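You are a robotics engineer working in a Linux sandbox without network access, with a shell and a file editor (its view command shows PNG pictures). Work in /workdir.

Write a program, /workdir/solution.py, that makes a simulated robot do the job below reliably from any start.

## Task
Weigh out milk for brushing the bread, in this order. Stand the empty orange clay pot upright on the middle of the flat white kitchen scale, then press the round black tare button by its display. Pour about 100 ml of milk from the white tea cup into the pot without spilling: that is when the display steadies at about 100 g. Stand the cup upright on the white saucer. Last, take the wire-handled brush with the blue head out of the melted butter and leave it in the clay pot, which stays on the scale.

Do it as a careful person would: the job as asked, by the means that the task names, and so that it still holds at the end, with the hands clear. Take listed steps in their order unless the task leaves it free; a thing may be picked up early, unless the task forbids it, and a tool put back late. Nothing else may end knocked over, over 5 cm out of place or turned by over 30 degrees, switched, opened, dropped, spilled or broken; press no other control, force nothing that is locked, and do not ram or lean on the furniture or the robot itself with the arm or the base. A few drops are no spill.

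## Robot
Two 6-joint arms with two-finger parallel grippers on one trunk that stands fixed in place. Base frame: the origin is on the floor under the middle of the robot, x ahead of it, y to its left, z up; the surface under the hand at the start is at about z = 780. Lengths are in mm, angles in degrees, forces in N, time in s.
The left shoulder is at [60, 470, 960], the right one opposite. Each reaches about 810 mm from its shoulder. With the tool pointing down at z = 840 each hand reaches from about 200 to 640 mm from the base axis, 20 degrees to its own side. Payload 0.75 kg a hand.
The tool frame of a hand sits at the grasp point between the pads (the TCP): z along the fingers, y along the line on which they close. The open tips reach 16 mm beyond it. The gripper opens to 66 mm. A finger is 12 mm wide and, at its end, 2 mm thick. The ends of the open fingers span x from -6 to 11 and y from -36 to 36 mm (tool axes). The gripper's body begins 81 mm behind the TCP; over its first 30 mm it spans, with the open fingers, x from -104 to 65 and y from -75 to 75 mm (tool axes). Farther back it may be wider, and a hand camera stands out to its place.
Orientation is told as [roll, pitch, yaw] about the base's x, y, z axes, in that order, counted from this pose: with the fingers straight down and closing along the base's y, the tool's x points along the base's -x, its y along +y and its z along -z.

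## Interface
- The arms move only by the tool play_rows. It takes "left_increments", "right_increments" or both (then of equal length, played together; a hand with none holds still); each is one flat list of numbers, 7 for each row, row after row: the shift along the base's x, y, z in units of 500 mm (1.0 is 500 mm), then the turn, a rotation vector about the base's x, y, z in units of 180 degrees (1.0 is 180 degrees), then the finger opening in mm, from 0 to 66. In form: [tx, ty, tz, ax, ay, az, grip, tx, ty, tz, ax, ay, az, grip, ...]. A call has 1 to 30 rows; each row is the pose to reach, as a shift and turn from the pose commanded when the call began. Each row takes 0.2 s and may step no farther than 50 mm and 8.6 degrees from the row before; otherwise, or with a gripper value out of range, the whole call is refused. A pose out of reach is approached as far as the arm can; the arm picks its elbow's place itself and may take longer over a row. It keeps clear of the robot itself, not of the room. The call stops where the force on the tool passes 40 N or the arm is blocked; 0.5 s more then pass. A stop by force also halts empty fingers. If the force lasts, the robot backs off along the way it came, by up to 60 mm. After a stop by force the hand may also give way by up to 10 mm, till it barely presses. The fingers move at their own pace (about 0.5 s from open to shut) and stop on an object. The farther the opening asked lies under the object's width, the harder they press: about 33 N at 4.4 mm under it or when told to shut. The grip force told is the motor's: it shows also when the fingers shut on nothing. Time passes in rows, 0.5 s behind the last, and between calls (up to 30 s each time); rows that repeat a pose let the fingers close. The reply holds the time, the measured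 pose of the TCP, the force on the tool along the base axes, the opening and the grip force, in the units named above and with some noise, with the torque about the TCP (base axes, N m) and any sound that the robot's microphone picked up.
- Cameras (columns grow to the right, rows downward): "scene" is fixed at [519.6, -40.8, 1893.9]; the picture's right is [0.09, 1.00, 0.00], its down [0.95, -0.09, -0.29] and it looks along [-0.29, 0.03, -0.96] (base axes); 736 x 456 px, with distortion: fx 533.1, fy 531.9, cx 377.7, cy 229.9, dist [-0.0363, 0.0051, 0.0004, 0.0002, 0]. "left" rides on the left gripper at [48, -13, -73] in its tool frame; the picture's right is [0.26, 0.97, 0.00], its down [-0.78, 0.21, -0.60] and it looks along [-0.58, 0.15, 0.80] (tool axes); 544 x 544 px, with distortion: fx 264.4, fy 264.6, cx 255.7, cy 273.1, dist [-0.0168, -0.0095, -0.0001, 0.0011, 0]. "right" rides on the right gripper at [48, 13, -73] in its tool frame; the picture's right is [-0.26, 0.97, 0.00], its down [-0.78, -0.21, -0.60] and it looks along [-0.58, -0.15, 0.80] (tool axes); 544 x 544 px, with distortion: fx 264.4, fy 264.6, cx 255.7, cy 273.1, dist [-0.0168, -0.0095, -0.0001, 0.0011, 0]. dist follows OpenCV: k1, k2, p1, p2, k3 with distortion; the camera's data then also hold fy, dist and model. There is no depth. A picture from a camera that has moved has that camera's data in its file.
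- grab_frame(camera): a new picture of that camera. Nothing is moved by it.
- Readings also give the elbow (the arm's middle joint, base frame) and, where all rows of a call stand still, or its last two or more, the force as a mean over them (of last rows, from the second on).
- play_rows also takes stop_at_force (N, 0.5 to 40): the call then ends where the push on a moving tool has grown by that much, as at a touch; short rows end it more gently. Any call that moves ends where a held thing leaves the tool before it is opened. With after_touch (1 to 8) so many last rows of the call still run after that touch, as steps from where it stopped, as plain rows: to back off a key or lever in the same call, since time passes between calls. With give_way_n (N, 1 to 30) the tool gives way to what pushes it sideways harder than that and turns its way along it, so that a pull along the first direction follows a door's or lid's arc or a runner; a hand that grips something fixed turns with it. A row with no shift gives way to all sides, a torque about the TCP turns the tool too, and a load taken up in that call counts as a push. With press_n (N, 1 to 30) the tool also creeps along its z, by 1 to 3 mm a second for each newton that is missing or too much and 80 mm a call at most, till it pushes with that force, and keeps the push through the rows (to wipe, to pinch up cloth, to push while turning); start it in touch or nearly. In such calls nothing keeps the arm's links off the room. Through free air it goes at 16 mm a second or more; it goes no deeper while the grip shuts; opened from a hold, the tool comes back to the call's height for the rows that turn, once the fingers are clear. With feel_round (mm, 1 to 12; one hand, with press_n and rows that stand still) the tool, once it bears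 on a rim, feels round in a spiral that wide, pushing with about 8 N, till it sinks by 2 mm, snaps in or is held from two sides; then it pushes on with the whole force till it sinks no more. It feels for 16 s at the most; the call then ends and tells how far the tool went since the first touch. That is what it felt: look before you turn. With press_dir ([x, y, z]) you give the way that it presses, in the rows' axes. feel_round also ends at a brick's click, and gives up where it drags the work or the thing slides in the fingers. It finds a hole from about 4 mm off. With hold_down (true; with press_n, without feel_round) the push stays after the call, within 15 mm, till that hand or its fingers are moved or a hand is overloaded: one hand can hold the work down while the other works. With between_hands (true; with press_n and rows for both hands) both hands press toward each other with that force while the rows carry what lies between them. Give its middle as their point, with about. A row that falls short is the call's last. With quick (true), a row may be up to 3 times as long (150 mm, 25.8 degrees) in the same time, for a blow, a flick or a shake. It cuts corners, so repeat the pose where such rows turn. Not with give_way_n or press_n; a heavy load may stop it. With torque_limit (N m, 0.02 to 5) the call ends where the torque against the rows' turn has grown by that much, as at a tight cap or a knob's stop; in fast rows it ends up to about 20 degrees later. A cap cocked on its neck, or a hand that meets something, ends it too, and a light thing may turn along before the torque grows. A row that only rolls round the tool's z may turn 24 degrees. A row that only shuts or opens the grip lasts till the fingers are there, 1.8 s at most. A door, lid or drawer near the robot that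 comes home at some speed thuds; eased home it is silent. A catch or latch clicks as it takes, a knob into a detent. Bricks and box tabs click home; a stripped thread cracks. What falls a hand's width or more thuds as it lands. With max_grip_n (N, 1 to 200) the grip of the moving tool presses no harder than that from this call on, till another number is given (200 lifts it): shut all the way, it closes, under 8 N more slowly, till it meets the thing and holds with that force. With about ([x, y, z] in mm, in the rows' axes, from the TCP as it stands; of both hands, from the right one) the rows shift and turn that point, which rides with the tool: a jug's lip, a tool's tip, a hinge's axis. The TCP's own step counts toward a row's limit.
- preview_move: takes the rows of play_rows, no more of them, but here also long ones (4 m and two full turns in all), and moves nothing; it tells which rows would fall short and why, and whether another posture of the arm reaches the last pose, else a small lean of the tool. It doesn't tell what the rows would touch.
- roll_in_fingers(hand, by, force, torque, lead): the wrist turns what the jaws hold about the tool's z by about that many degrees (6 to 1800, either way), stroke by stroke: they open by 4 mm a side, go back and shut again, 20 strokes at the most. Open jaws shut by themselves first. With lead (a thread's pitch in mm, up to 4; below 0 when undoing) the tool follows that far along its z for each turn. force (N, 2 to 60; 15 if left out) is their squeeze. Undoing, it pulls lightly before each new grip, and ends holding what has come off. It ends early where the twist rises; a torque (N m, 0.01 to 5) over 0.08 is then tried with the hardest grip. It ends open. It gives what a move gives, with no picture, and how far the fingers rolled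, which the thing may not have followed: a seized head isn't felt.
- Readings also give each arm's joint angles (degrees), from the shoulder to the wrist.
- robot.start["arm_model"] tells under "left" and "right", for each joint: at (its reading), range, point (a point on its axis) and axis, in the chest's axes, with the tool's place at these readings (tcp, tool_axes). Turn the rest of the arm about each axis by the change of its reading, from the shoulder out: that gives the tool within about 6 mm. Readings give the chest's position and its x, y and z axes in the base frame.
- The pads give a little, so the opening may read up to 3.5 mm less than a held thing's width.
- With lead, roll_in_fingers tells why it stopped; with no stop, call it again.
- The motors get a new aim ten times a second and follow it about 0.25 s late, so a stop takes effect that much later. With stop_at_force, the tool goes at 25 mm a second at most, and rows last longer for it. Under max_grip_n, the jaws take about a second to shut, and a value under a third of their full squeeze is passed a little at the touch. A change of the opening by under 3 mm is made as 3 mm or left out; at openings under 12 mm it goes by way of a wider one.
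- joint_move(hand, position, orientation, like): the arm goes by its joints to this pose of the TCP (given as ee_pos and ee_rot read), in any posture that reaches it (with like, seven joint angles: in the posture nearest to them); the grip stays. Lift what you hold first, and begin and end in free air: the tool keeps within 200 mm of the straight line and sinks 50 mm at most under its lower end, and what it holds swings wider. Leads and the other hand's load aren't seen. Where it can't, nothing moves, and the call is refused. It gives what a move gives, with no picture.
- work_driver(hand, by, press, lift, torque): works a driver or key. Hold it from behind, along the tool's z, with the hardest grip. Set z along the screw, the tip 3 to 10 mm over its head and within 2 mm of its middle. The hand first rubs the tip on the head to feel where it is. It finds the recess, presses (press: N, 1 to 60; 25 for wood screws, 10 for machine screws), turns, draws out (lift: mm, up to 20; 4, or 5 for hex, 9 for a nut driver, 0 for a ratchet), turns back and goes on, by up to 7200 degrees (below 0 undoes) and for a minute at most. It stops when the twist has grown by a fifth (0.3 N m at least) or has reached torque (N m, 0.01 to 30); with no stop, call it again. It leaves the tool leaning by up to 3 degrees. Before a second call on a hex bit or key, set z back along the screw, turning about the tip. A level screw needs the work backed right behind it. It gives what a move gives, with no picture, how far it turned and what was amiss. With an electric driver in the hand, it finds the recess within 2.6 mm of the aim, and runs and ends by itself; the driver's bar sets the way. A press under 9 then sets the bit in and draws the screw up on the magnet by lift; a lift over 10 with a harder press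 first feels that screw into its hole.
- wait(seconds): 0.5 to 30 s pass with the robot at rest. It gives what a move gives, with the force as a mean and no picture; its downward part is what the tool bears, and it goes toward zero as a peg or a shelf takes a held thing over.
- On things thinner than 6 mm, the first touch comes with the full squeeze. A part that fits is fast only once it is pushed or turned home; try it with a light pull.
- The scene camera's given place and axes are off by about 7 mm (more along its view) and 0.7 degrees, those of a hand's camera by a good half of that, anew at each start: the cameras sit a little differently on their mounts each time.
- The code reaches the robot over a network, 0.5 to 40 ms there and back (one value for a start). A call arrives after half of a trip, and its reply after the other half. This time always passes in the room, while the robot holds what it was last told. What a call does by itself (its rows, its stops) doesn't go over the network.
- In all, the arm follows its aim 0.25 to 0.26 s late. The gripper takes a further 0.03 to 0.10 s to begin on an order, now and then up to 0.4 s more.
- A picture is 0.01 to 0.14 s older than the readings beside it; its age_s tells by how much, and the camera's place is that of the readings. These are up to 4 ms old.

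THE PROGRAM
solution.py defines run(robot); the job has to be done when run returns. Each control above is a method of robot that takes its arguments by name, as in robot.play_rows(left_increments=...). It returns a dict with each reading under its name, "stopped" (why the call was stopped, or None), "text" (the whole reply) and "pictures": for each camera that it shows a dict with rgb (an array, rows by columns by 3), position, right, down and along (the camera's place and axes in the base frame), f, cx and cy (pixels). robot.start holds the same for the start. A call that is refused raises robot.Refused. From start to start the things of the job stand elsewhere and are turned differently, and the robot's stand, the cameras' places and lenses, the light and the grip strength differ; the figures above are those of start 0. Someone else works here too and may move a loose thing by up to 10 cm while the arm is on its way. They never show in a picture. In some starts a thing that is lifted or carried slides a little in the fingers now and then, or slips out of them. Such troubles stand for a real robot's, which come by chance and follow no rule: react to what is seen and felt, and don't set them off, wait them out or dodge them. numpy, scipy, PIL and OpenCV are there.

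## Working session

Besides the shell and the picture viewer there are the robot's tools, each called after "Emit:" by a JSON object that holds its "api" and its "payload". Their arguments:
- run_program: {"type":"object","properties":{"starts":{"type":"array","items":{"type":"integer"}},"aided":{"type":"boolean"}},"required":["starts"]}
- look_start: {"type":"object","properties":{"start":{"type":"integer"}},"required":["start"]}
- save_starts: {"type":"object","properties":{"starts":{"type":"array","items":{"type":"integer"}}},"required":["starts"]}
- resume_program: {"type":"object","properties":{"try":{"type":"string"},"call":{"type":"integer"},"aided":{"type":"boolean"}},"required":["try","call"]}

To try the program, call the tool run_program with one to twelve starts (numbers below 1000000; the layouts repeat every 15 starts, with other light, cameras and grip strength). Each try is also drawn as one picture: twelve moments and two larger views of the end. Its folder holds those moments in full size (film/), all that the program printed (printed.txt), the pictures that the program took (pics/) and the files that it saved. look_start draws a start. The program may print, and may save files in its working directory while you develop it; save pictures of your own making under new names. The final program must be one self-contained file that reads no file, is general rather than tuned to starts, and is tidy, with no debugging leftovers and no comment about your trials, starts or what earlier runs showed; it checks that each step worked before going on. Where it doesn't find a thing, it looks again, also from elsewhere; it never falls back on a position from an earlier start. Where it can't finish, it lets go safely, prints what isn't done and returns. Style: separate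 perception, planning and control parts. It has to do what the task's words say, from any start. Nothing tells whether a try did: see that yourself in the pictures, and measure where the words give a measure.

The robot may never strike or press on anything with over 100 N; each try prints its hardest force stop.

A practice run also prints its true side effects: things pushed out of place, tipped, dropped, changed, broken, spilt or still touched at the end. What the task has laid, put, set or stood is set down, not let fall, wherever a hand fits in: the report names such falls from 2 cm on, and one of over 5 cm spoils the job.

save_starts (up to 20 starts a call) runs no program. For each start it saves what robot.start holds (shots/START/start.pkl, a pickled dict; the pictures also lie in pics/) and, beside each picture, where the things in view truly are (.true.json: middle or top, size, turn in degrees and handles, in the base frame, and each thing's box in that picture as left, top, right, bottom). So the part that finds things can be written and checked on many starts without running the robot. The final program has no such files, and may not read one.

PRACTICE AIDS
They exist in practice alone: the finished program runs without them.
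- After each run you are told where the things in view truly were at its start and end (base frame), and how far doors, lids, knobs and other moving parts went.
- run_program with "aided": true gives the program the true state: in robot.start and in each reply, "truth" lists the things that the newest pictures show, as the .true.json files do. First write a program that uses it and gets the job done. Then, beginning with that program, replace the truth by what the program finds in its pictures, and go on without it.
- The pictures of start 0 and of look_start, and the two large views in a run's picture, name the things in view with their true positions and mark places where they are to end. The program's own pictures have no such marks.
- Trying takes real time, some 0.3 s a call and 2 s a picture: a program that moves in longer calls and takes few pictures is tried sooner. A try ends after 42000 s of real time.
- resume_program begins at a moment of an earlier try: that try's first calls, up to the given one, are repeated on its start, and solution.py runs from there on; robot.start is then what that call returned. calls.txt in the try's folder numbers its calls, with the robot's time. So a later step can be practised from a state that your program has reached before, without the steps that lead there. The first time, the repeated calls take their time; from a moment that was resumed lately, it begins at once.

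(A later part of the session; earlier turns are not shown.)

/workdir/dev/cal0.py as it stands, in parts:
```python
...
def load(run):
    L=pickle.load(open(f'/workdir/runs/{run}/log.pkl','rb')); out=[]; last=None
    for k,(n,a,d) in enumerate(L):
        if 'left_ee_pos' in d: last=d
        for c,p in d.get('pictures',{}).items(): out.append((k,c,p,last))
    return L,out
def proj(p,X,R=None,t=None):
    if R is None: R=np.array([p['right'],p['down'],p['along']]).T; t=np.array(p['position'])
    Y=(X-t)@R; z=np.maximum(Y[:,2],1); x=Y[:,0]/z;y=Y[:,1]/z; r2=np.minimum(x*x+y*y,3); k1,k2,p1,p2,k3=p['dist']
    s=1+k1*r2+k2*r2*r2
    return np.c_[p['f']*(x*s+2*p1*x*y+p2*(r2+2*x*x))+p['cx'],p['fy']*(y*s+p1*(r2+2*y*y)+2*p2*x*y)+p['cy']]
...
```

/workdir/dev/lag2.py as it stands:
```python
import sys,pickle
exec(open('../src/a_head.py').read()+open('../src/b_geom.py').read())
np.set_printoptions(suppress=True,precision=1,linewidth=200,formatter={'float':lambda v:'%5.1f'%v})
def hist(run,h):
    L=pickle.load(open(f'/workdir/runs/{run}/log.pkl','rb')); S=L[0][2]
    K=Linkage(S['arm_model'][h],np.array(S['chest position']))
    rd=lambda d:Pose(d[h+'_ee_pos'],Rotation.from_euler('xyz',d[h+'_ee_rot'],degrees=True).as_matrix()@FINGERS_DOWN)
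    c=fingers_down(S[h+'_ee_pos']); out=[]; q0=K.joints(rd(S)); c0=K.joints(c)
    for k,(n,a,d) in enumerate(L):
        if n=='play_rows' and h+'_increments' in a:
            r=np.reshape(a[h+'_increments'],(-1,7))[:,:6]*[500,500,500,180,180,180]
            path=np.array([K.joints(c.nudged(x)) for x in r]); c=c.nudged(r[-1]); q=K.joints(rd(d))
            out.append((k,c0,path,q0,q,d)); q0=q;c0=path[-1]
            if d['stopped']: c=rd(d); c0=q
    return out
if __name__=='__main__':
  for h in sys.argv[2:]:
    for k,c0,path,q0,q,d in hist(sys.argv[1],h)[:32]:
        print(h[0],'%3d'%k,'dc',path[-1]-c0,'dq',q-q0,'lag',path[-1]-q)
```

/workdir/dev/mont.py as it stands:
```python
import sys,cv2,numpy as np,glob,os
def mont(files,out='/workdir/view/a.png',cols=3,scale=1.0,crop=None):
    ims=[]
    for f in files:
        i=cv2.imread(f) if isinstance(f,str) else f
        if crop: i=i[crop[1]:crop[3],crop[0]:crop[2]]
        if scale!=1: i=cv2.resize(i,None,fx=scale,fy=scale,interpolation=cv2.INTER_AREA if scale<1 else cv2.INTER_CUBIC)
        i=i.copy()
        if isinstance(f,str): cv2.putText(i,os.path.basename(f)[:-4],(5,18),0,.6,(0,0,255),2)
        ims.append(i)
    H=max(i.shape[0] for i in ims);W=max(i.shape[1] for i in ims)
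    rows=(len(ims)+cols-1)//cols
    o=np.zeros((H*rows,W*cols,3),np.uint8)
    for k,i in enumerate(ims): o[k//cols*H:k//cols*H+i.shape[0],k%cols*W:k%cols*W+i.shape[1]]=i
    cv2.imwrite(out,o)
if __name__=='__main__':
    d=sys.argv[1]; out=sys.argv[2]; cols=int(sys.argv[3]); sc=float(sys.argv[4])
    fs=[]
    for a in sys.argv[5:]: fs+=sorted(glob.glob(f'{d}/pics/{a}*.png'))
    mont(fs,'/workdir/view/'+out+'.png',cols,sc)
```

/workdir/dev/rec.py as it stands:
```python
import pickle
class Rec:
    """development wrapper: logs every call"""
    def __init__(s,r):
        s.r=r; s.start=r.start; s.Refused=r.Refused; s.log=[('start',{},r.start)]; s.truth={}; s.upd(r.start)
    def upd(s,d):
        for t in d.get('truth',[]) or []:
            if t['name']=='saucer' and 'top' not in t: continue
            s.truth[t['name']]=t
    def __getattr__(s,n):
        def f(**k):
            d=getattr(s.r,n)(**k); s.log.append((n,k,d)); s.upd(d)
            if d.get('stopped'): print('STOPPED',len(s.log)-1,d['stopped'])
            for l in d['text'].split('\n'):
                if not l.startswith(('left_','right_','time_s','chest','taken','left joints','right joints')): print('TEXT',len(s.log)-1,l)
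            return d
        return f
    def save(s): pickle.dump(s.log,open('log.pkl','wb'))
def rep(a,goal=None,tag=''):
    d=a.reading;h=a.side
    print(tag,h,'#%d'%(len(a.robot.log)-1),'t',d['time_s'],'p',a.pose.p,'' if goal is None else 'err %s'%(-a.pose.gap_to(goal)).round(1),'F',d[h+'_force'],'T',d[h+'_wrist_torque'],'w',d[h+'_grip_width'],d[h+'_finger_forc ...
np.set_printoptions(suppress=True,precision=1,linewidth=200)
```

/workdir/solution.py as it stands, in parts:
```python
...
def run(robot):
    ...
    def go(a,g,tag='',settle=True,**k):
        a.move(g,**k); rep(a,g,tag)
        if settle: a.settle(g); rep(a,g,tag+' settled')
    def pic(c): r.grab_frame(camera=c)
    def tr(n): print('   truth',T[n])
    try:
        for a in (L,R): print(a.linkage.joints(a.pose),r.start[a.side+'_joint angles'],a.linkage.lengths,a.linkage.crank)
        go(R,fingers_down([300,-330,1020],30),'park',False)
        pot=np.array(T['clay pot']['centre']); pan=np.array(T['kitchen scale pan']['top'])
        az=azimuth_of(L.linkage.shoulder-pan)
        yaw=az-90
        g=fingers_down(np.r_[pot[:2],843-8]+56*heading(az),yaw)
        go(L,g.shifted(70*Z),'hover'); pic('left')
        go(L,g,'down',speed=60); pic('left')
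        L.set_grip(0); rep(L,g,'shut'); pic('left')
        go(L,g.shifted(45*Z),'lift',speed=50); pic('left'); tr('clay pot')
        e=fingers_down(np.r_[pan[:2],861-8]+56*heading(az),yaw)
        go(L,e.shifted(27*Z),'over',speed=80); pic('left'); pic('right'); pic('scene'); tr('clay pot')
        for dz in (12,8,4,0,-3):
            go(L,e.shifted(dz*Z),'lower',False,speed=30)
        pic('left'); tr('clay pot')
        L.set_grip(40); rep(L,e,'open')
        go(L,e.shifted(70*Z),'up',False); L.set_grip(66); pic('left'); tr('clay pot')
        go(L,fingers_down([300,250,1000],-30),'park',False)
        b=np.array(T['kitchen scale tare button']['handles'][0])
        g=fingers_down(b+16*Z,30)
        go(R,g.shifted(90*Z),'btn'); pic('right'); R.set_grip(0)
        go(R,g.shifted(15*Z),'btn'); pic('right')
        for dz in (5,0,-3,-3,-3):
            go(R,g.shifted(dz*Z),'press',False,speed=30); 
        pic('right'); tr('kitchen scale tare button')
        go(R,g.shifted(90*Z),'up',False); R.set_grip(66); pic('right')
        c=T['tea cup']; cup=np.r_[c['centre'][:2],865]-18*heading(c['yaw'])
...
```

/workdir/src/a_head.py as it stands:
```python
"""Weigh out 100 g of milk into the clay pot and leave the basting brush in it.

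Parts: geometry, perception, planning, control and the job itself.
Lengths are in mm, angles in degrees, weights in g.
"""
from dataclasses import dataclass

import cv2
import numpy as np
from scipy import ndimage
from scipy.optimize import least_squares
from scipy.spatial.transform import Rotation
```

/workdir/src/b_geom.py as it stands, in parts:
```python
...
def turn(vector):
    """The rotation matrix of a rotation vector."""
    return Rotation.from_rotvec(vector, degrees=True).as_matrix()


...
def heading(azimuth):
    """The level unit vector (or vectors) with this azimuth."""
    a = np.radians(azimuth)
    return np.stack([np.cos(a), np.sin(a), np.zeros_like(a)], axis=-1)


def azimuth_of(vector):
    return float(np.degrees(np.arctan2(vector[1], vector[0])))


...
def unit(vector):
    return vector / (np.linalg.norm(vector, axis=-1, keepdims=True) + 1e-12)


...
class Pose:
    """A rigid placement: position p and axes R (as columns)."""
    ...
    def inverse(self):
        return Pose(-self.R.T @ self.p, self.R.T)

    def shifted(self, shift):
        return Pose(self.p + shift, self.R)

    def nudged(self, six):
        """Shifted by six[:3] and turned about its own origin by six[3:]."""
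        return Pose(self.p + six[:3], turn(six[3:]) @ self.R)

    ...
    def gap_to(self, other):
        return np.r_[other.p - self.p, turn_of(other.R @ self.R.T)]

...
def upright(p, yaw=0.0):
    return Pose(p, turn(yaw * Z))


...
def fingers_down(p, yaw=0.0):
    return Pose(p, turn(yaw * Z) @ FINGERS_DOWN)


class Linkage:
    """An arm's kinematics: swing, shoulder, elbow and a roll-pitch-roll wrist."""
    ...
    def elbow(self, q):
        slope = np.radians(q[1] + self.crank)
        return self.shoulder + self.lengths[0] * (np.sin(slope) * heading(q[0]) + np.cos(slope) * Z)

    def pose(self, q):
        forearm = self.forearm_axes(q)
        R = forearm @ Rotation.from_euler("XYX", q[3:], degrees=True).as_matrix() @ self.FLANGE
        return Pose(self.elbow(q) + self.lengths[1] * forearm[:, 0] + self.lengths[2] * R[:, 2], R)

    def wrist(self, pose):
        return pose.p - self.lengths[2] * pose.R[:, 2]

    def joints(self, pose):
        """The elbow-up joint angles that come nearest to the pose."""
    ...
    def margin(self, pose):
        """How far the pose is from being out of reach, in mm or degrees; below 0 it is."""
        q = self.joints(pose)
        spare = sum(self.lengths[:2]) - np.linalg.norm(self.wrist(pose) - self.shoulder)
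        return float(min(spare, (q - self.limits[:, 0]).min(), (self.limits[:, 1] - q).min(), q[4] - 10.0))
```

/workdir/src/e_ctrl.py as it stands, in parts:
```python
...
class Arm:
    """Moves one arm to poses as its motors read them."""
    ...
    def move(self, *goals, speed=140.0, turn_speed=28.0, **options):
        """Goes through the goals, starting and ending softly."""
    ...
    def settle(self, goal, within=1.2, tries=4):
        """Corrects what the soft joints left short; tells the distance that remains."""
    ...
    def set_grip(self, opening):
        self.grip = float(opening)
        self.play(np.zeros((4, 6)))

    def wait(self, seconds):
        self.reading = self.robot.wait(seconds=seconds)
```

```bash
cd /workdir/dev; cat > t1.py <<'EOF'
from cal0 import *
from lag2 import *
L,P=load('003_start0')
sc=[v for v in P if v[1]=='scene']
def back(p,u,z):
    d=np.array(p['along'])+np.array(p['right'])*(u[0]-p['cx'])/p['f']+np.array(p['down'])*(u[1]-p['cy'])/p['fy']; return p['position']+d*(z-p['position'][2])/d[2]
p=sc[0][2]
print([back(p,u,833) for u in[(91,243),(350,225),(645,199),(363,63)]],back(p,(50,266),780),back(p,(700,208),780))
def balls(K,pose,w):
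    B=[]
    for s in(-1,1): B+=[(2,s*(w/2+2),5,13),(0,s*(w/2+6),-25,20),(0,s*(w/2+10),-55,28)]
    B+=[(0,y,-95,36) for y in(-48,-16,16,48)]+[(50,0,-85,28),(-82,0,-108,34),(-45,0,-120,30),(0,0,-135,45),(0,0,-170,48)]
    B=np.array(B,float); q=K.joints(pose); e=K.elbow(q); wr=K.wrist(pose)
    return np.r_[np.c_[pose(B[:,:3]),B[:,3]],[np.r_[wr+(e-wr)*f,42] for f in np.linspace(0,1,7)]]
ims=[]
for s in(4,7,12,6):
    S=pickle.load(open(f'../shots/{s}/start.pkl','rb')); p=S['pictures']['scene']; im=cv2.resize(p['rgb'][:,:,::-1],None,fx=3,fy=3,interpolation=cv2.INTER_CUBIC); im=(255*(im/255.)**.6).astype(np.uint8)
    for h in('left','right'):
        K=Linkage(S['arm_model'][h],np.array(S['chest position'])); B=balls(K,fingers_down(S[h+'_ee_pos']),66)
        U=proj(p,B[:,:3]); r=B[:,3]*p['f']/((B[:,:3]-p['position'])@p['along'])
        for u,rr in zip(U,r): cv2.circle(im,tuple((u*3+1).astype(int)),int(rr*3),(0,255,0),1)
    c=(U[6]*3).astype(int); ims.append(im[max(0,c[1]-280):c[1]+220,max(0,c[0]-350):c[0]+300])
mont(ims,cols=2)
EOF
python3 t1.py; cd ..; python3 dev/mont.py runs/003_start0 b 4 .7 066 073 085 092 094 101 104 110
```

```text
[array([175.5, -603.7, 833.0]), array([184.7, -68.5, 833.0]), array([183.3, 557.5, 833.0]), array([-202.1,  -9.5, 833.0])] [202.0 -715.8 780.0] [198.2 703.4 780.0]
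```

View /workdir/view/a.png

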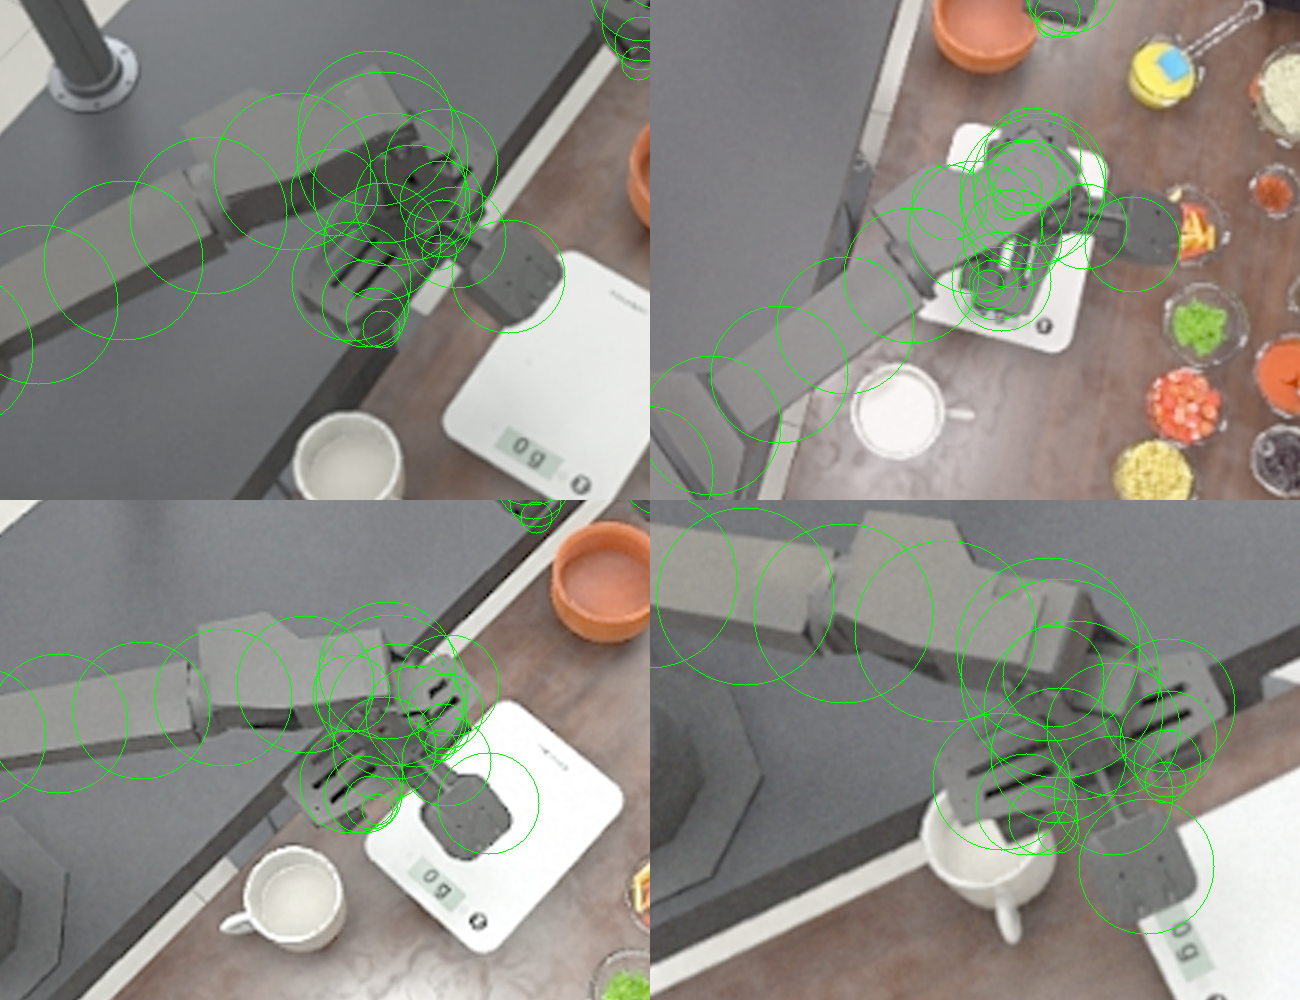

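View /workdir/view/b.png

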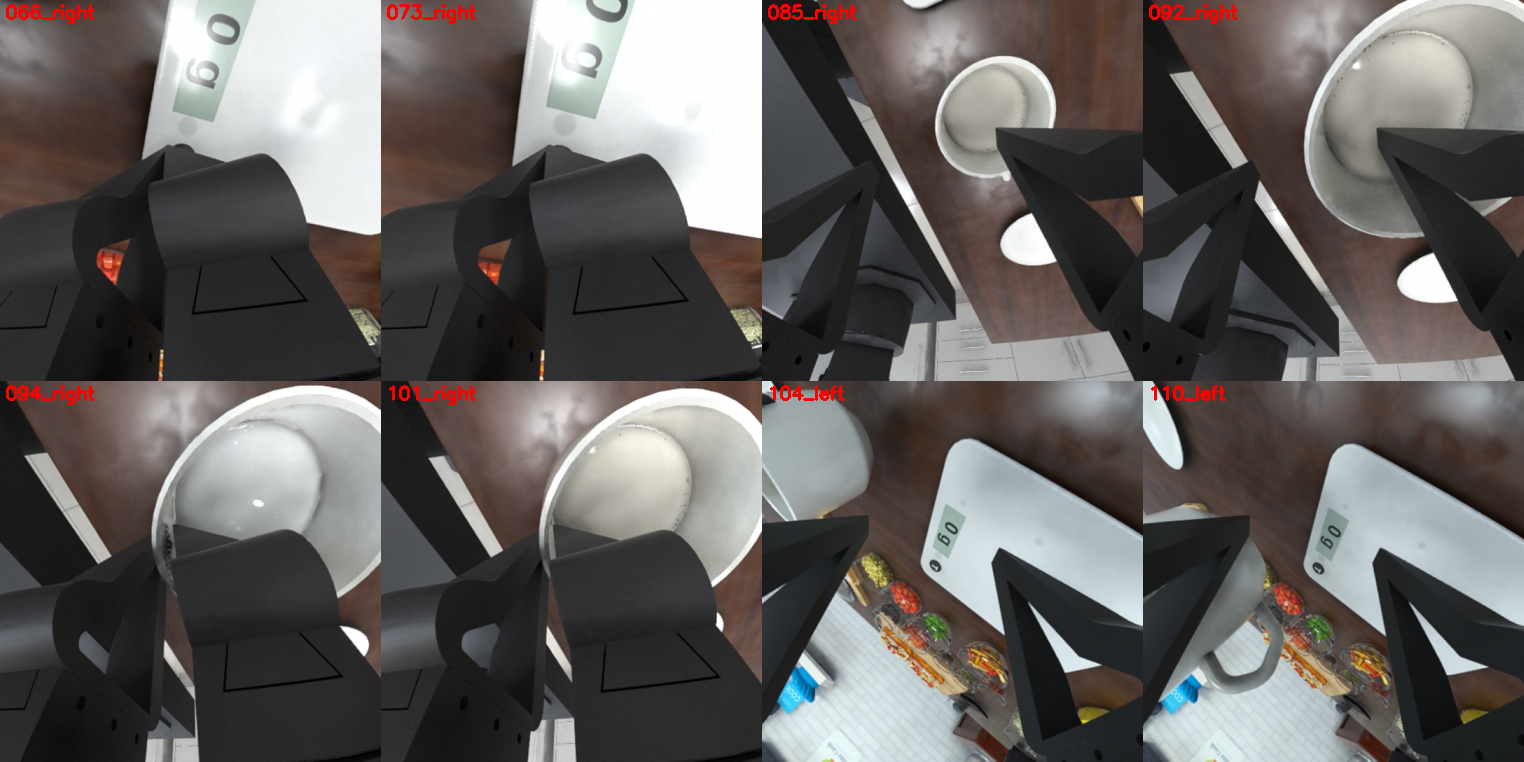

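```bash
cd /workdir/dev; cat > t2.py <<'EOF'
from lag2 import *
from scipy.optimize import minimize
S=pickle.load(open('../shots/0/start.pkl','rb'))
KL,KR=[Linkage(S['arm_model'][h],np.array(S['chest position'])) for h in('left','right')]
def balls(K,pose,w):
    B=[]
    for s in(-1,1): B+=[(2,s*(w/2+2),5,13),(0,s*(w/2+6),-25,20),(0,s*(w/2+10),-55,28)]
    B+=[(0,y,-95,36) for y in(-48,-16,16,48)]+[(50,0,-85,28),(-82,0,-108,34),(-45,0,-120,30),(0,0,-135,45),(0,0,-170,48)]
    B=np.array(B,float); q=K.joints(pose); e=K.elbow(q); wr=K.wrist(pose)
    return np.r_[np.c_[pose(B[:,:3]),B[:,3]],[np.r_[wr+(e-wr)*f,58 if f<.4 else 42] for f in np.linspace(0,1,7)]]
def gap(A,B): return (np.linalg.norm(A[:,None,:3]-B[None,:,:3],axis=2)-A[:,None,3]-B[None,:,3]).min()
def pour(pan,psi,th,pin,back=12):
    lipz=861+12+min(85*np.cos(np.radians(th)),(55-back)/np.tan(np.radians(max(th,1))))
    C=upright(np.r_[pan[:2],lipz]-back*heading(psi),psi)@Pose(R=turn(th*Y))@Pose([-43,0,0])
    return C,C@upright([0,0,0],pin-90)@Pose([0,41,-8],np.diag([1.,-1,-1]))
CAM=Pose([48,-13,-73],Rotation.from_matrix(np.array([[.26,.97,0],[-.78,.21,-.6],[-.58,.15,.8]]).T).as_matrix())
def segdist(a,b,B):
    d=b-a; t=np.clip((B[:,:3]-a)@d/(d@d),0,1); return (np.linalg.norm(a+t[:,None]*d-B[:,:3],axis=1)-B[:,3]).min()
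if __name__=='__main__':
 for sc in[(360,0),(360,50),(410,0),(410,-50),(360,-50)]:
  pan=np.array([sc[0],sc[1]+18,798.]); disp=np.array([sc[0]+2,sc[1]-86,798.])
  for psi,pin in[(262,90),(275,90),(262,135)]:
    RB=[];mg=[]
    for th in(25,35,45,55,65,75):
        C,T=pour(pan,psi,th,pin); RB+=[balls(KR,T,4),np.c_[C([[0,0,-20],[0,0,-55],[-60,0,-40]]),[48,50,30]]]; mg.append(KR.margin(T))
    RB=np.concatenate(RB); PB=np.array([np.r_[pan+[0,0,50]+40*heading(a),24] for a in range(0,360,30)])
    def ev(v):
        T=fingers_down(v[:3]).nudged(np.r_[0,0,0,v[3:]]); B=balls(KL,T,66); c=T@CAM; d=c.inverse()(disp); u=264*d[:2]/d[2]+[256,273]
        los=unit(c.p-disp); dist=np.linalg.norm(d)
        res=264/dist*np.sqrt(np.sqrt(1-los[0]**2)*np.sqrt(1-los[1]**2))
        con=np.array([gap(B,RB)-35,gap(B,PB)-25,(B[:,2]-B[:,3]).min()-860,KL.margin(T)-15,min(segdist(c.p,disp+[s,8,0],np.r_[RB,PB]) for s in(-28,28))-8,u[1]-60,(170-u[1]),u[0]-90,440-u[0]])
        return res,con,c,u,T
    best=None; rs=np.random.RandomState(0)
    for t in range(3):
        v=np.r_[disp+[-100,60,120],rs.randn(3)*15+[-30,-20,0]]
        r=minimize(lambda v:-ev(v)[0]*50+np.maximum(-ev(v)[1],0).sum(),v,method='Powell',options=dict(maxfev=700))
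        if best is None or r.fun<best.fun: best=r
    res,con,c,u,T=ev(best.x)
    print(sc,psi,pin,'R margin',np.round(mg),'res %.2f'%res,'cam',c.p-disp,'u',u,'z',T.R[:,2].round(2),'x',T.R[:,0].round(2),'con',con[:5].round(),flush=True)
EOF
time python3 t2.py
```

```text
(360, 0) 262 90 R margin [ 13.0  30.0  29.0  21.0  22.0  31.0] res 0.90 cam [-181.0   0.2 127.4] u [130.4 165.6] z [  0.5   0.3  -0.8] x [ -0.8  -0.2  -0.6] con [  0.0  32.0  12.0  -0.0  32.0]
(360, 0) 275 90 R margin [  2.0  26.0  30.0  32.0  31.0  29.0] res 1.13 cam [-143.6 -19.3 110.7] u [246.9  60.0] z [  0.8   0.1  -0.6] x [ -0.5  -0.4  -0.8] con [ -0.0   0.0  14.0   1.0  36.0]
(360, 0) 262 135 R margin [ -7.0  26.0  32.0  21.0  20.0  -1.0] res 1.16 cam [-108.6  32.1 177.1] u [181.0 142.4] z [  0.3  -0.0  -1.0] x [ -0.9  -0.3  -0.2] con [-84.0   0.0  33.0  15.0  14.0]
(360, 50) 262 90 R margin [-26.0   9.0  25.0  21.0  18.0  25.0] res 1.08 cam [-150.7 -23.0 106.2] u [ 90.1  72.8] z [  0.5   0.4  -0.7] x [ -0.5  -0.5  -0.7] con [ -1.0  15.0   4.0   4.0  37.0]
(360, 50) 275 90 R margin [-37.0  -6.0  19.0  24.0  25.0  23.0] res 1.12 cam [-146.0 -10.8 115.4] u [265.2  60.5] z [  0.8   0.1  -0.6] x [ -0.5  -0.3  -0.8] con [  0.0   1.0  20.0  16.0  33.0]
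(360, 50) 262 135 R margin [-47.0 -10.0  22.0  23.0  17.0   5.0] res 1.16 cam [-108.6  32.1 177.1] u [181.0 142.4] z [  0.3  -0.0  -1.0] x [ -0.9  -0.3  -0.2] con [-84.0   0.0  33.0  25.0  14.0]
(410, 0) 262 90 R margin [-17.0  17.0  27.0  27.0  25.0  29.0] res 0.97 cam [-168.1  -3.8 121.4] u [125.2 106.3] z [  0.6   0.3  -0.8] x [ -0.7  -0.5  -0.6] con [  0.0  27.0  10.0  -0.0  32.0]
(410, 0) 275 90 R margin [-28.0   1.0  21.0  24.0  24.0  23.0] res 1.03 cam [-158.9  11.1 113.3] u [ 90.3  60.0] z [  0.6   0.3  -0.7] x [ -0.6  -0.3  -0.7] con [ -0.0  11.0  16.0  -0.0  30.0]
(410, 0) 262 135 R margin [-36.0  -0.0  25.0  27.0  24.0   8.0] res 0.76 cam [-212.8  59.2 139.4] u [178.2 162.2] z [  0.7   0.0  -0.7] x [ -0.7   0.2  -0.7] con [  0.0  43.0  33.0  19.0  19.0]
(410, -50) 262 90 R margin [ 19.0  31.0  33.0  27.0  29.0  34.0] res 0.92 cam [-176.4  -8.4 150.1] u [311.8  67.2] z [  0.8  -0.1  -0.5] x [ -0.5  -0.5  -0.7] con [  0.0  36.0  42.0   0.0  31.0]
(410, -50) 275 90 R margin [  8.0  27.0  30.0  31.0  30.0  28.0] res 0.97 cam [-167.2  37.7 113.8] u [113.1  63.9] z [  0.7   0.2  -0.7] x [ -0.6  -0.3  -0.7] con [  0.0   7.0  11.0   0.0  23.0]
(410, -50) 262 135 R margin [  1.0  28.0  34.0  27.0  25.0   3.0] res 0.95 cam [-170.8   8.5 147.2] u [ 95.0 116.7] z [  0.4   0.1  -0.9] x [ -0.6  -0.8  -0.3] con [  0.0  28.0  -0.0   0.0  28.0]
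(360, -50) 262 90 R margin [ 34.0  39.0  27.0  22.0  26.0  36.0] res 0.94 cam [-174.3  10.7 136.1] u [160.3 111.7] z [  0.6   0.1  -0.8] x [ -0.7  -0.5  -0.6] con [  0.0  27.0  13.0   0.0  29.0]
(360, -50) 275 90 R margin [ 31.0  35.0  38.0  35.0  37.0  34.0] res 1.01 cam [-160.8  22.9 130.8] u [212.3  94.2] z [  0.7   0.0  -0.7] x [ -0.7   0.0  -0.7] con [  0.0  10.0  35.0   0.0  26.0]
(360, -50) 262 135 R margin [ 29.0  37.0  29.0  22.0  17.0  -5.0] res 0.87 cam [-187.4  35.0 126.1] u [197.6 101.5] z [  0.8   0.0  -0.6] x [ -0.6   0.3  -0.8] con [  0.0  31.0  33.0   0.0  25.0]
real	0m30.353s
user	0m30.473s
sys	0m0.064s
```

```bash
cd /workdir/src && sed -i 's/^JOINT_SLACK = .*/JOINT_SLACK = np.array([0.07, 0.55, 0.2, 0.1, 0.12, 0.1])/' e_ctrl.py && cat > ../dev/e2.py <<'EOF'
def run(robot):
    r=Rec(robot); L=Arm(r,'left'); R=Arm(r,'right'); T=r.truth
    def go(a,g,tag='',settle=True,**k):
        n=len(r.log); a.move(g,**k); e=(-a.pose.gap_to(g)).round(1)
        if settle: a.settle(g)
        rep(a,g,tag+(' first %s n%d'%(e[:3],len(r.log)-n) if settle else ''))
    def pic(c): r.grab_frame(camera=c)
    def tr(n): print('   truth',[T[n].get(k) for k in('name','centre','yaw','tilt','foot_top_z','now')])
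    try:
        go(R,fingers_down([300,-330,1020],30),'park',False)
        pan=np.array(T['kitchen scale pan']['top'])
        az=azimuth_of(L.linkage.shoulder-pan)
        yaw=az-90
        for k in range(2):
            pot=np.array(T['clay pot']['centre'])
            g=fingers_down(np.r_[pot[:2],843-8]+56*heading(az),yaw)
            go(L,g.shifted(70*Z),'hover',k); pic('left')
        go(L,g,'down',speed=60); pic('left')
        L.set_grip(0); rep(L,g,'shut'); pic('left')
        go(L,g.shifted(45*Z),'lift',speed=50); pic('left'); tr('clay pot')
        e=fingers_down(np.r_[pan[:2],861-8]+56*heading(az),yaw)
        go(L,e.shifted(27*Z),'over',speed=80); pic('left'); pic('scene'); tr('clay pot')
        for dz in (12,8,4,0,-3):
            go(L,e.shifted(dz*Z),'lower',False,speed=30)
        pic('left'); tr('clay pot')
        L.set_grip(40); rep(L,e,'open')
        go(L,e.shifted(70*Z),'up',False); L.set_grip(66); pic('left'); tr('clay pot')
        go(L,fingers_down([280,280,1000],-30),'park',False)
        b=np.array(T['kitchen scale tare button']['handles'][0])
        g=fingers_down(b+16*Z,30)
        go(R,g.shifted(90*Z),'btn',False); pic('right'); R.set_grip(0)
        go(R,g.shifted(15*Z),'btn'); pic('right')
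        for dz in (5,0,-3,-3):
            go(R,g.shifted(dz*Z),'press',False,speed=30); 
        go(R,g.shifted(90*Z),'up',False); R.set_grip(66); pic('right')
        c=T['tea cup']; cup=np.r_[c['centre'][:2],865]-18*heading(c['yaw'])
        HOLD=Pose([0,41,-8],np.diag([1.,-1,-1]))
        h=max(range(150,281,10),key=lambda h:min(R.linkage.margin(upright(cup,c['yaw']-h)@HOLD),30)-abs(h-200)*.05)
        print('h',h)
        C=upright(cup,c['yaw']-h); g=C@HOLD
        go(R,g.shifted(70*Z),'hover'); pic('right')
        go(R,g,'down',speed=60); pic('right')
        R.set_grip(0); rep(R,g,'shut'); pic('right')
        go(R,g.shifted(30*Z),'lift',speed=50); pic('right'); tr('tea cup')
        disp=b+[-53,0,-3]
        d=unit(np.array([.6,.1,-.8])); xx=np.array([-.7,-.5,-.6]); xx=unit(xx-d*(xx@d))
        RL=np.c_[xx,np.cross(d,xx),d]; cam=disp+[-178,5,138]
        psi=262
        def pour(th,back=12):
            lipz=861+14+min(85*np.cos(np.radians(th)),(55-back)/np.tan(np.radians(max(th,1))))
            return upright(np.r_[pan[:2],lipz]-back*heading(psi),psi)@Pose(R=turn(th*Y))@Pose([-43,0,0])@HOLD
        s=upright(np.r_[pan[:2],965]+100*heading(psi),psi)@HOLD
        go(R,upright(cup+100*Z,C.yaw)@HOLD,'rise',False,speed=60)
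        go(R,s,'near',False,speed=70); pic('right'); tr('tea cup')
        go(R,pour(27),'tilt',speed=50,turn_speed=10); pic('right'); tr('tea cup')
        W=Pose(cam-RL@[48,-13,-73],RL)
        go(L,W.shifted([-20,120,40]),'prewatch',False);go(L,W,'watch',False); pic('left'); pic('scene')
        for th in range(30,72,2):
            g=pour(th); go(R,g,'th %d'%th,False,speed=50,turn_speed=5); pic('left'); R.wait(2.5); pic('left'); tr('tea cup')
            if th%10==0: pic('right')
        R.move(pour(50),pour(27),speed=50,turn_speed=15); pic('left')
        go(L,W.shifted([-20,120,40]),'prewatch',False); go(L,fingers_down([280,280,1000],-30),'park',False)
        go(R,s,'near',False,speed=70); pic('right'); tr('tea cup')
        sa=np.array(T['saucer']['top'])
        e=upright(sa+85*Z,psi-30)@HOLD
        go(R,e.shifted(50*Z),'saucer',speed=80); pic('right')
        for dz in (12,8,4,0,-3):
            go(R,e.shifted(dz*Z),'lower',False,speed=30)
        pic('right'); tr('tea cup')
        R.set_grip(40); go(R,e.shifted(100*Z),'up',False); R.set_grip(66); pic('right'); tr('tea cup')
    finally: r.save()
EOF
cat a_head.py b_geom.py e_ctrl.py ../dev/rec.py ../dev/e2.py > ../solution.py
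```

```text
(no output)
```

Emit:
{"api": "run_program", "payload": {"starts": [0], "aided": true}}

```text
start 0: the program crashed; ended at 132 s after 82 calls; force stops 1, the hardest at 40 N; side effects: tea cup is still touched; picture: runs/004_start0/film.png
truly, at the start (base frame, mm): clay pot middle [272.0, 298.0, 812.0], turned -71.0 degrees; kitchen scale pan top [360.0, 18.0, 798.0], turned 0.0 degrees; kitchen scale tare button middle [415.0, -86.0, 799.0], slid to -0.0 (shut 0.0, open 2.0); tea cup middle [322.0, -221.0, 823.0], turned -83.0 degrees; saucer top [377.0, -440.0, 784.0], turned 20.0 degrees; basting brush middle [509.0, 250.0, 831.0], turned 44.0 degrees; kitchen scale middle [360.0, 0.0, 789.0], turned 0.0 degrees; melted butter bowl middle [480.0, 220.0, 802.0], turned -90.0 degrees; bell pepper strip middle [504.0, 58.0, 811.0], turned 83.0 degrees; bell pepper strip middle [513.0, 36.0, 805.0], turned -47.0 degrees; bell pepper strip middle [511.0, 63.0, 803.0], turned -111.0 degrees; bell pepper strip middle [512.0, 75.0, 808.0], turned 56.0 degrees; bell pepper strip middle [518.0, 57.0, 805.0], turned 66.0 degrees; bell pepper strip middle [521.0, 46.0, 800.0], turned 109.0 degrees; bell pepper strip middle [532.0, 62.0, 809.0], turned -106.0 degrees; bell pepper strip middle [536.0, 42.0, 801.0], turned 20.0 degrees
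truly, at the end (base frame, mm): clay pot middle [358.0, 18.0, 830.0], turned -69.0 degrees; kitchen scale tare button middle [415.0, -86.0, 799.0], slid to -0.0 (shut 0.0, open 2.0); tea cup middle [371.0, 100.0, 930.0], turned 97.0 degrees; saucer top [377.0, -440.0, 784.0], turned 20.0 degrees; basting brush middle [509.0, 250.0, 831.0], turned 44.0 degrees; kitchen scale middle [360.0, 0.0, 789.0], turned 0.0 degrees; bell pepper strip middle [504.0, 58.0, 811.0], turned 83.0 degrees; bell pepper strip middle [512.0, 75.0, 808.0], turned 56.0 degrees; bell pepper strip middle [511.0, 63.0, 803.0], turned -111.0 degrees; bell pepper strip middle [513.0, 36.0, 805.0], turned -47.0 degrees; bell pepper strip middle [518.0, 57.0, 805.0], turned 66.0 degrees; bell pepper strip middle [532.0, 62.0, 809.0], turned -106.0 degrees; bell pepper strip middle [521.0, 46.0, 800.0], turned 109.0 degrees; bell pepper strip middle [537.0, 51.0, 804.0], turned -173.0 degrees; bell pepper strip middle [525.0, 66.0, 795.0], turned 48.0 degrees; bell pepper strip middle [539.0, 75.0, 804.0], turned -176.0 degrees
truly, parts that move: kitchen scale tare button slides from 0 (shut) to 2 (open) mm: -0 at the start, -0 to 0.9 on the way, -0 at the end
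 33.5
   truth ['tea cup', [319.0, -216.0, 840.0], -81.0, 5, [791.0, 889.0], None]
rise right #68 t 104.5 p [ 279.1 -200.1  955.6] err [ 0.2  0.9 -1.4 -0.5  0.2  0.2] F [0.2, 2.1, -13.8] T [0.27, -0.11, -0.02] w 4.6 33.2
near right #70 t 113.5 p [389.7 -86.6 954.5] err [ 3.   0.1 -2.5 -0.4  2.5 -0. ] F [-14.0, -16.0, -6.2] T [0.19, -0.35, -0.02] w 4.4 33.2
   truth ['tea cup', [345.0, -70.0, 913.0], 96.0, 2, [869.0, 957.0], None]
tilt first [ 1.1 -0.8 -6.5] n5 right #76 t 124.2 p [408.7  65.5 957.6] err [ 0.6 -0.2 -5.5 -0.4  0.2 -0.3] F [2.5, 1.9, -10.1] T [0.03, -0.09, 0.01] w 4.4 33.2
   truth ['tea cup', [371.0, 100.0, 926.0], 96.0, 27, [857.0, 996.0], None]
prewatch left #78 t 128.3 p [234.3  84.3 939.5] err [ 0.1  3.8 -2.7  1.7 -0.5  0.4] F [-1.2, 12.9, 0.9] T [0.27, 0.09, 0.25] w 66.0 0.1
watch left #79 t 130.6 p [253.6 -40.3 899.1] err [-0.6 -0.8 -3.1  0.2 -0.3 -0.3] F [-2.9, 22.4, -0.7] T [-0.38, -0.07, -0.24] w 66.0 0.1
STOPPED 82 stopped in row 4 (right hand): the force on the tool passed its limit at 40 N (the readings are from after the stop); the commanded pose is now the measured one
TEXT 82 stops so far: 1, the hardest at 40 N
TEXT 82 stopped in row 4 (right hand): the force on the tool passed its limit at 40 N (the readings are from after the stop); the commanded pose is now the measured one
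Traceback (most recent call last):
  File "solution.py", line 335, in run
    g=pour(th); go(R,g,'th %d'%th,False,speed=50,turn_speed=5); pic('left'); R.wait(2.5); pic('left'); tr('tea cup')
                ~~^^^^^^^^^^^^^^^^^^^^^^^^^^^^^^^^^^^^^^^^^^^^
  File "solution.py", line 280, in go
    n=len(r.log); a.move(g,**k); e=(-a.pose.gap_to(g)).round(1)
                  ~~~~~~^^^^^^^
  File "solution.py", line 237, in move
    self.follow([at((leg + s) / legs * times[-1]) for s in shares], **options)
    ~~~~~~~~~~~^^^^^^^^^^^^^^^^^^^^^^^^^^^^^^^^^^^^^^^^^^^^^^^^^^^^^^^^^^^^^^^
  File "solution.py", line 210, in follow
    self.play(steps, **options)
    ~~~~~~~~~^^^^^^^^^^^^^^^^^^
  File "solution.py", line 194, in play
    raise Halted(self.reading["stopped"])
<run_path>.Halted: stopped in row 4 (right hand): the force on the tool passed its limit at 40 N (the readings are from after the stop); the commanded pose is now the measured one
```

```bash
cd /workdir; head -42 runs/004_start0/printed.txt | cut -c1-200; ls runs/004_start0/pics/*.png | xargs -n1 basename | tr '\n' ' '; python3 -c "
import sys,glob; sys.path.insert(0,'dev')
from mont import mont
f=sorted(glob.glob('runs/004_start0/pics/*.png'))[3:]
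mont([f[i] for i in (1,3,4,5,9,-7,-6,-5,-4,-3,-2,-1)],cols=4,scale=.6)"
```

```text
park right #1 t 3.5 p [ 298.1 -330.6 1024.8] err [-1.9 -0.6  4.8  0.9  1.  -0. ] F [7.3, 5.7, 1.3] T [-0.03, -0.18, -0.01] w 66.0 0.1
hover left #2 t 6.7 p [239.6 346.6 907.1] err [-1.4  1.9  2.1  0.5 -0.2 -0.2] F [10.3, -6.2, -1.3] T [0.35, 0.33, -0.07] w 66.0 0.0
hover first [-1.7  0.6  1.4] n5 left #8 t 14.3 p [240.1 345.4 904.5] err [-0.9  0.7 -0.5  0.2  0.2  0.4] F [7.7, -4.3, -6.0] T [-0.27, -0.35, -0.03] w 66.0 0.0
down first [-0.3 -2.5  1.6] n2 left #11 t 18.3 p [241.3 345.4 834.6] err [ 0.3  0.7 -0.4 -0.2 -0.2  0.1] F [0.0, -0.1, 5.3] T [-0.03, 0.06, -0.01] w 66.0 0.1
shut left #13 t 20.1 p [241.1 345.7 834.3] err [ 0.1  1.  -0.7 -0.2 -0.1 -0.1] F [0.1, 0.1, 5.1] T [-0.28, -0.41, -0.08] w 4.8 33.3
lift first [-2.7  1.2 -3.4] n5 left #19 t 28.5 p [241.5 344.9 880.5] err [ 0.5  0.2  0.5 -0.3 -0.1  0.1] F [-9.0, 5.7, -3.6] T [-0.05, -0.08, 0.07] w 4.4 33.3
   truth ['clay pot', [272.0, 302.0, 856.0], -69.0, 2, [823.0, 890.0], None]
over first [ 2.2  2.8 -9.2] n4 left #24 t 38.1 p [329.3  64.9 880. ] err [ 0.3  0.2 -0.   0.   0.1  0.1] F [11.8, -19.5, -5.9] T [0.49, 0.4, 0.07] w 4.8 32.6
   truth ['clay pot', [357.0, 21.0, 851.0], -69.0, 3, [816.0, 886.0], None]
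lower left #27 t 40.1 p [329.5  66.1 871. ] err [ 0.5  1.4  6.  -0.6 -0.4 -0.3] F [1.9, -1.9, -1.7] T [0.24, 0.08, 0.0] w 4.8 33.6
lower left #28 t 41.8 p [328.8  65.2 865.9] err [-0.2  0.5  4.9 -0.4 -0.4  0.2] F [-6.9, 10.4, 0.1] T [0.49, 0.42, 0.01] w 4.8 33.1
lower left #29 t 43.5 p [330.5  62.1 859.3] err [ 1.5 -2.6  2.3 -0.6 -0.4  0. ] F [-10.6, 15.8, -0.5] T [-0.33, -0.2, -0.04] w 4.8 33.1
lower left #30 t 45.2 p [330.1  62.9 856.5] err [ 1.1 -1.8  3.5 -0.7 -0.2  0. ] F [5.3, -5.1, 6.5] T [-0.1, 0.15, -0.02] w 4.8 33.3
lower left #31 t 47.0 p [330.   63.8 855.1] err [ 1.  -0.9  5.1 -0.6 -0.3  0.1] F [7.9, -11.5, 14.4] T [0.02, 0.21, 0.1] w 5.0 32.9
   truth ['clay pot', [358.0, 18.0, 830.0], -69.0, 0, [798.0, 861.0], None]
open left #33 t 49.4 p [330.1  64.  855.3] err [ 1.1 -0.7  2.3 -0.6 -0.4  0.2] F [2.3, -2.4, -0.1] T [-0.05, 0.09, -0.02] w 40.0 0.1
up left #34 t 51.3 p [327.2  67.3 905.3] err [ -1.8   2.6 -17.7   2.1   1.2  -0.3] F [5.4, -6.5, -5.7] T [-0.3, -0.08, 0.01] w 40.0 0.0
   truth ['clay pot', [358.0, 18.0, 830.0], -69.0, 0, [798.0, 861.0], None]
park left #37 t 56.5 p [ 280.6  277.  1010.6] err [ 0.6 -3.  10.6 -1.1  2.1  0.2] F [9.9, -9.0, 1.4] T [-0.3, -0.33, 0.07] w 66.0 0.2
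btn right #38 t 60.0 p [414.5 -89.9 903.3] err [-0.5 -3.9 -3.7 -0.6  0.1  0.1] F [-15.2, -17.8, -2.1] T [0.21, -0.3, 0.02] w 66.0 0.0
btn first [0.3 0.3 2.4] n4 right #44 t 68.2 p [414.5 -85.4 832.6] err [-0.5  0.6  0.6 -0.1  0.1  0.2] F [-15.8, -15.8, 0.8] T [0.21, -0.32, 0.05] w 0.0 26.2
press right #46 t 70.0 p [416.3 -85.3 823.3] err [ 1.3  0.7  1.3  0.3 -0.2  0. ] F [1.6, 3.8, 5.5] T [-0.36, 0.13, 0.08] w 0.0 25.7
press right #47 t 71.7 p [414.6 -87.  816.5] err [-0.4 -1.  -0.5 -0.1 -0.  -0.1] F [-1.4, -3.5, 3.5] T [0.08, 0.06, -0.01] w 0.0 26.0
TEXT 48 heard: click
press right #48 t 73.2 p [414.5 -86.5 814.3] err [-0.5 -0.5  0.3 -0.1  0.  -0.1] F [-13.8, -16.5, 3.9] T [-0.18, -0.04, 0.01] w 0.0 25.5
press right #49 t 74.7 p [415.3 -85.7 814.3] err [ 0.3  0.3  0.3 -0.  -0.   0.2] F [-12.4, -14.5, 4.0] T [-0.14, 0.02, 0.02] w 0.0 25.9
up right #50 t 76.8 p [414.  -85.5 891.6] err [ -1.    0.5 -15.4  -1.1   1.2  -0.1] F [0.6, -0.4, -8.1] T [0.18, -0.34, 0.08] w 0.0 25.7
h 190
hover first [ 4.5  2.3 13. ] n3 right #55 t 87.5 p [ 278.9 -201.3  927.3] err [ 0.  -0.3  0.3  0.3 -0.2  0.1] F [-2.8, -3.3, 0.1] T [-0.2, 0.28, -0.02] w 66.0 0.1
down first [ 1.1 -0.4  4.4] n3 right #59 t 93.1 p [ 278.5 -201.3  856.2] err [-0.4 -0.3 -0.8 -0.1  0.1  0.2] F [-6.5, -6.0, 0.4] T [0.21, -0.23, 0.0] w 66.0 0.0
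shut right #61 t 95.2 p [ 279.5 -201.6  856.8] err [ 0.6 -0.6 -0.2 -0.1 -0.1  0.1] F [-5.3, -7.1, 3.1] T [0.25, -0.45, -0.07] w 5.0 33.5
lift first [-2.2 -1.6 -9.9] n4 right #66 t 101.9 p [ 279.3 -200.   887.5] err [ 0.4  1.   0.5  0.2 -0.3 -0.2] F [6.1, 5.4, -1.1] T [-0.07, 0.28, -0.02] w 4.4 33.5
   truth ['tea cup', [319.0, -216.0, 840.0], -81.0, 5, [791.0, 889.0], None]
rise right #68 t 104.5 p [ 279.1 -200.1  955.6] err [ 0.2  0.9 -1.4 -0.5  0.2  0.2] F [0.2, 2.1, -13.8] T [0.27, -0.11, -0.02] w 4.6 33.2
near right #70 t 113.5 p [389.7 -86.6 954.5] err [ 3.   0.1 -2.5 -0.4  2.5 -0. ] F [-14.0, -16.0, -6.2] T [0.19, -0.35, -0.02] w 4.4 33.2
   truth ['tea cup', [345.0, -70.0, 913.0], 96.0, 2, [869.0, 957.0], None]
tilt first [ 1.1 -0.8 -6.5] n5 right #76 t 124.2 p [408.7  65.5 957.6] err [ 0.6 -0.2 -5.5 -0.4  0.2 -0.3] F [2.5, 1.9, -10.1] T [0.03, -0.09, 0.01] w 4.4 33.2
   truth ['tea cup', [371.0, 100.0, 926.0], 96.0, 27, [857.0, 996.0], None]
prewatch left #78 t 128.3 p [234.3  84.3 939.5] err [ 0.1  3.8 -2.7  1.7 -0.5  0.4] F [-1.2, 12.9, 0.9] T [0.27, 0.09, 0.25] w 66.0 0.1
watch left #79 t 130.6 p [253.6 -40.3 899.1] err [-0.6 -0.8 -3.1  0.2 -0.3 -0.3] F [-2.9, 22.4, -0.7] T [-0.38, -0.07, -0.24] w 66.0 0.1
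STOPPED 82 stopped in row 4 (right hand): the force on the tool passed its limit at 40 N (the readings are from after the stop); the commanded pose is now the measured one
TEXT 82 stops so far: 1, the hardest at 40 N
000_left.png 000_right.png 000_scene.png 004_left.png 011_left.png 015_left.png 017_left.png 024_left.png 030_left.png 031_scene.png 038_left.png 043_left.png 047_right.png 055_right.png 063_right.png 068_right.png 073_right.png 076_right.png 082_right.png 087_right.png 094_right.png 098_left.png 099_scene.png 
```

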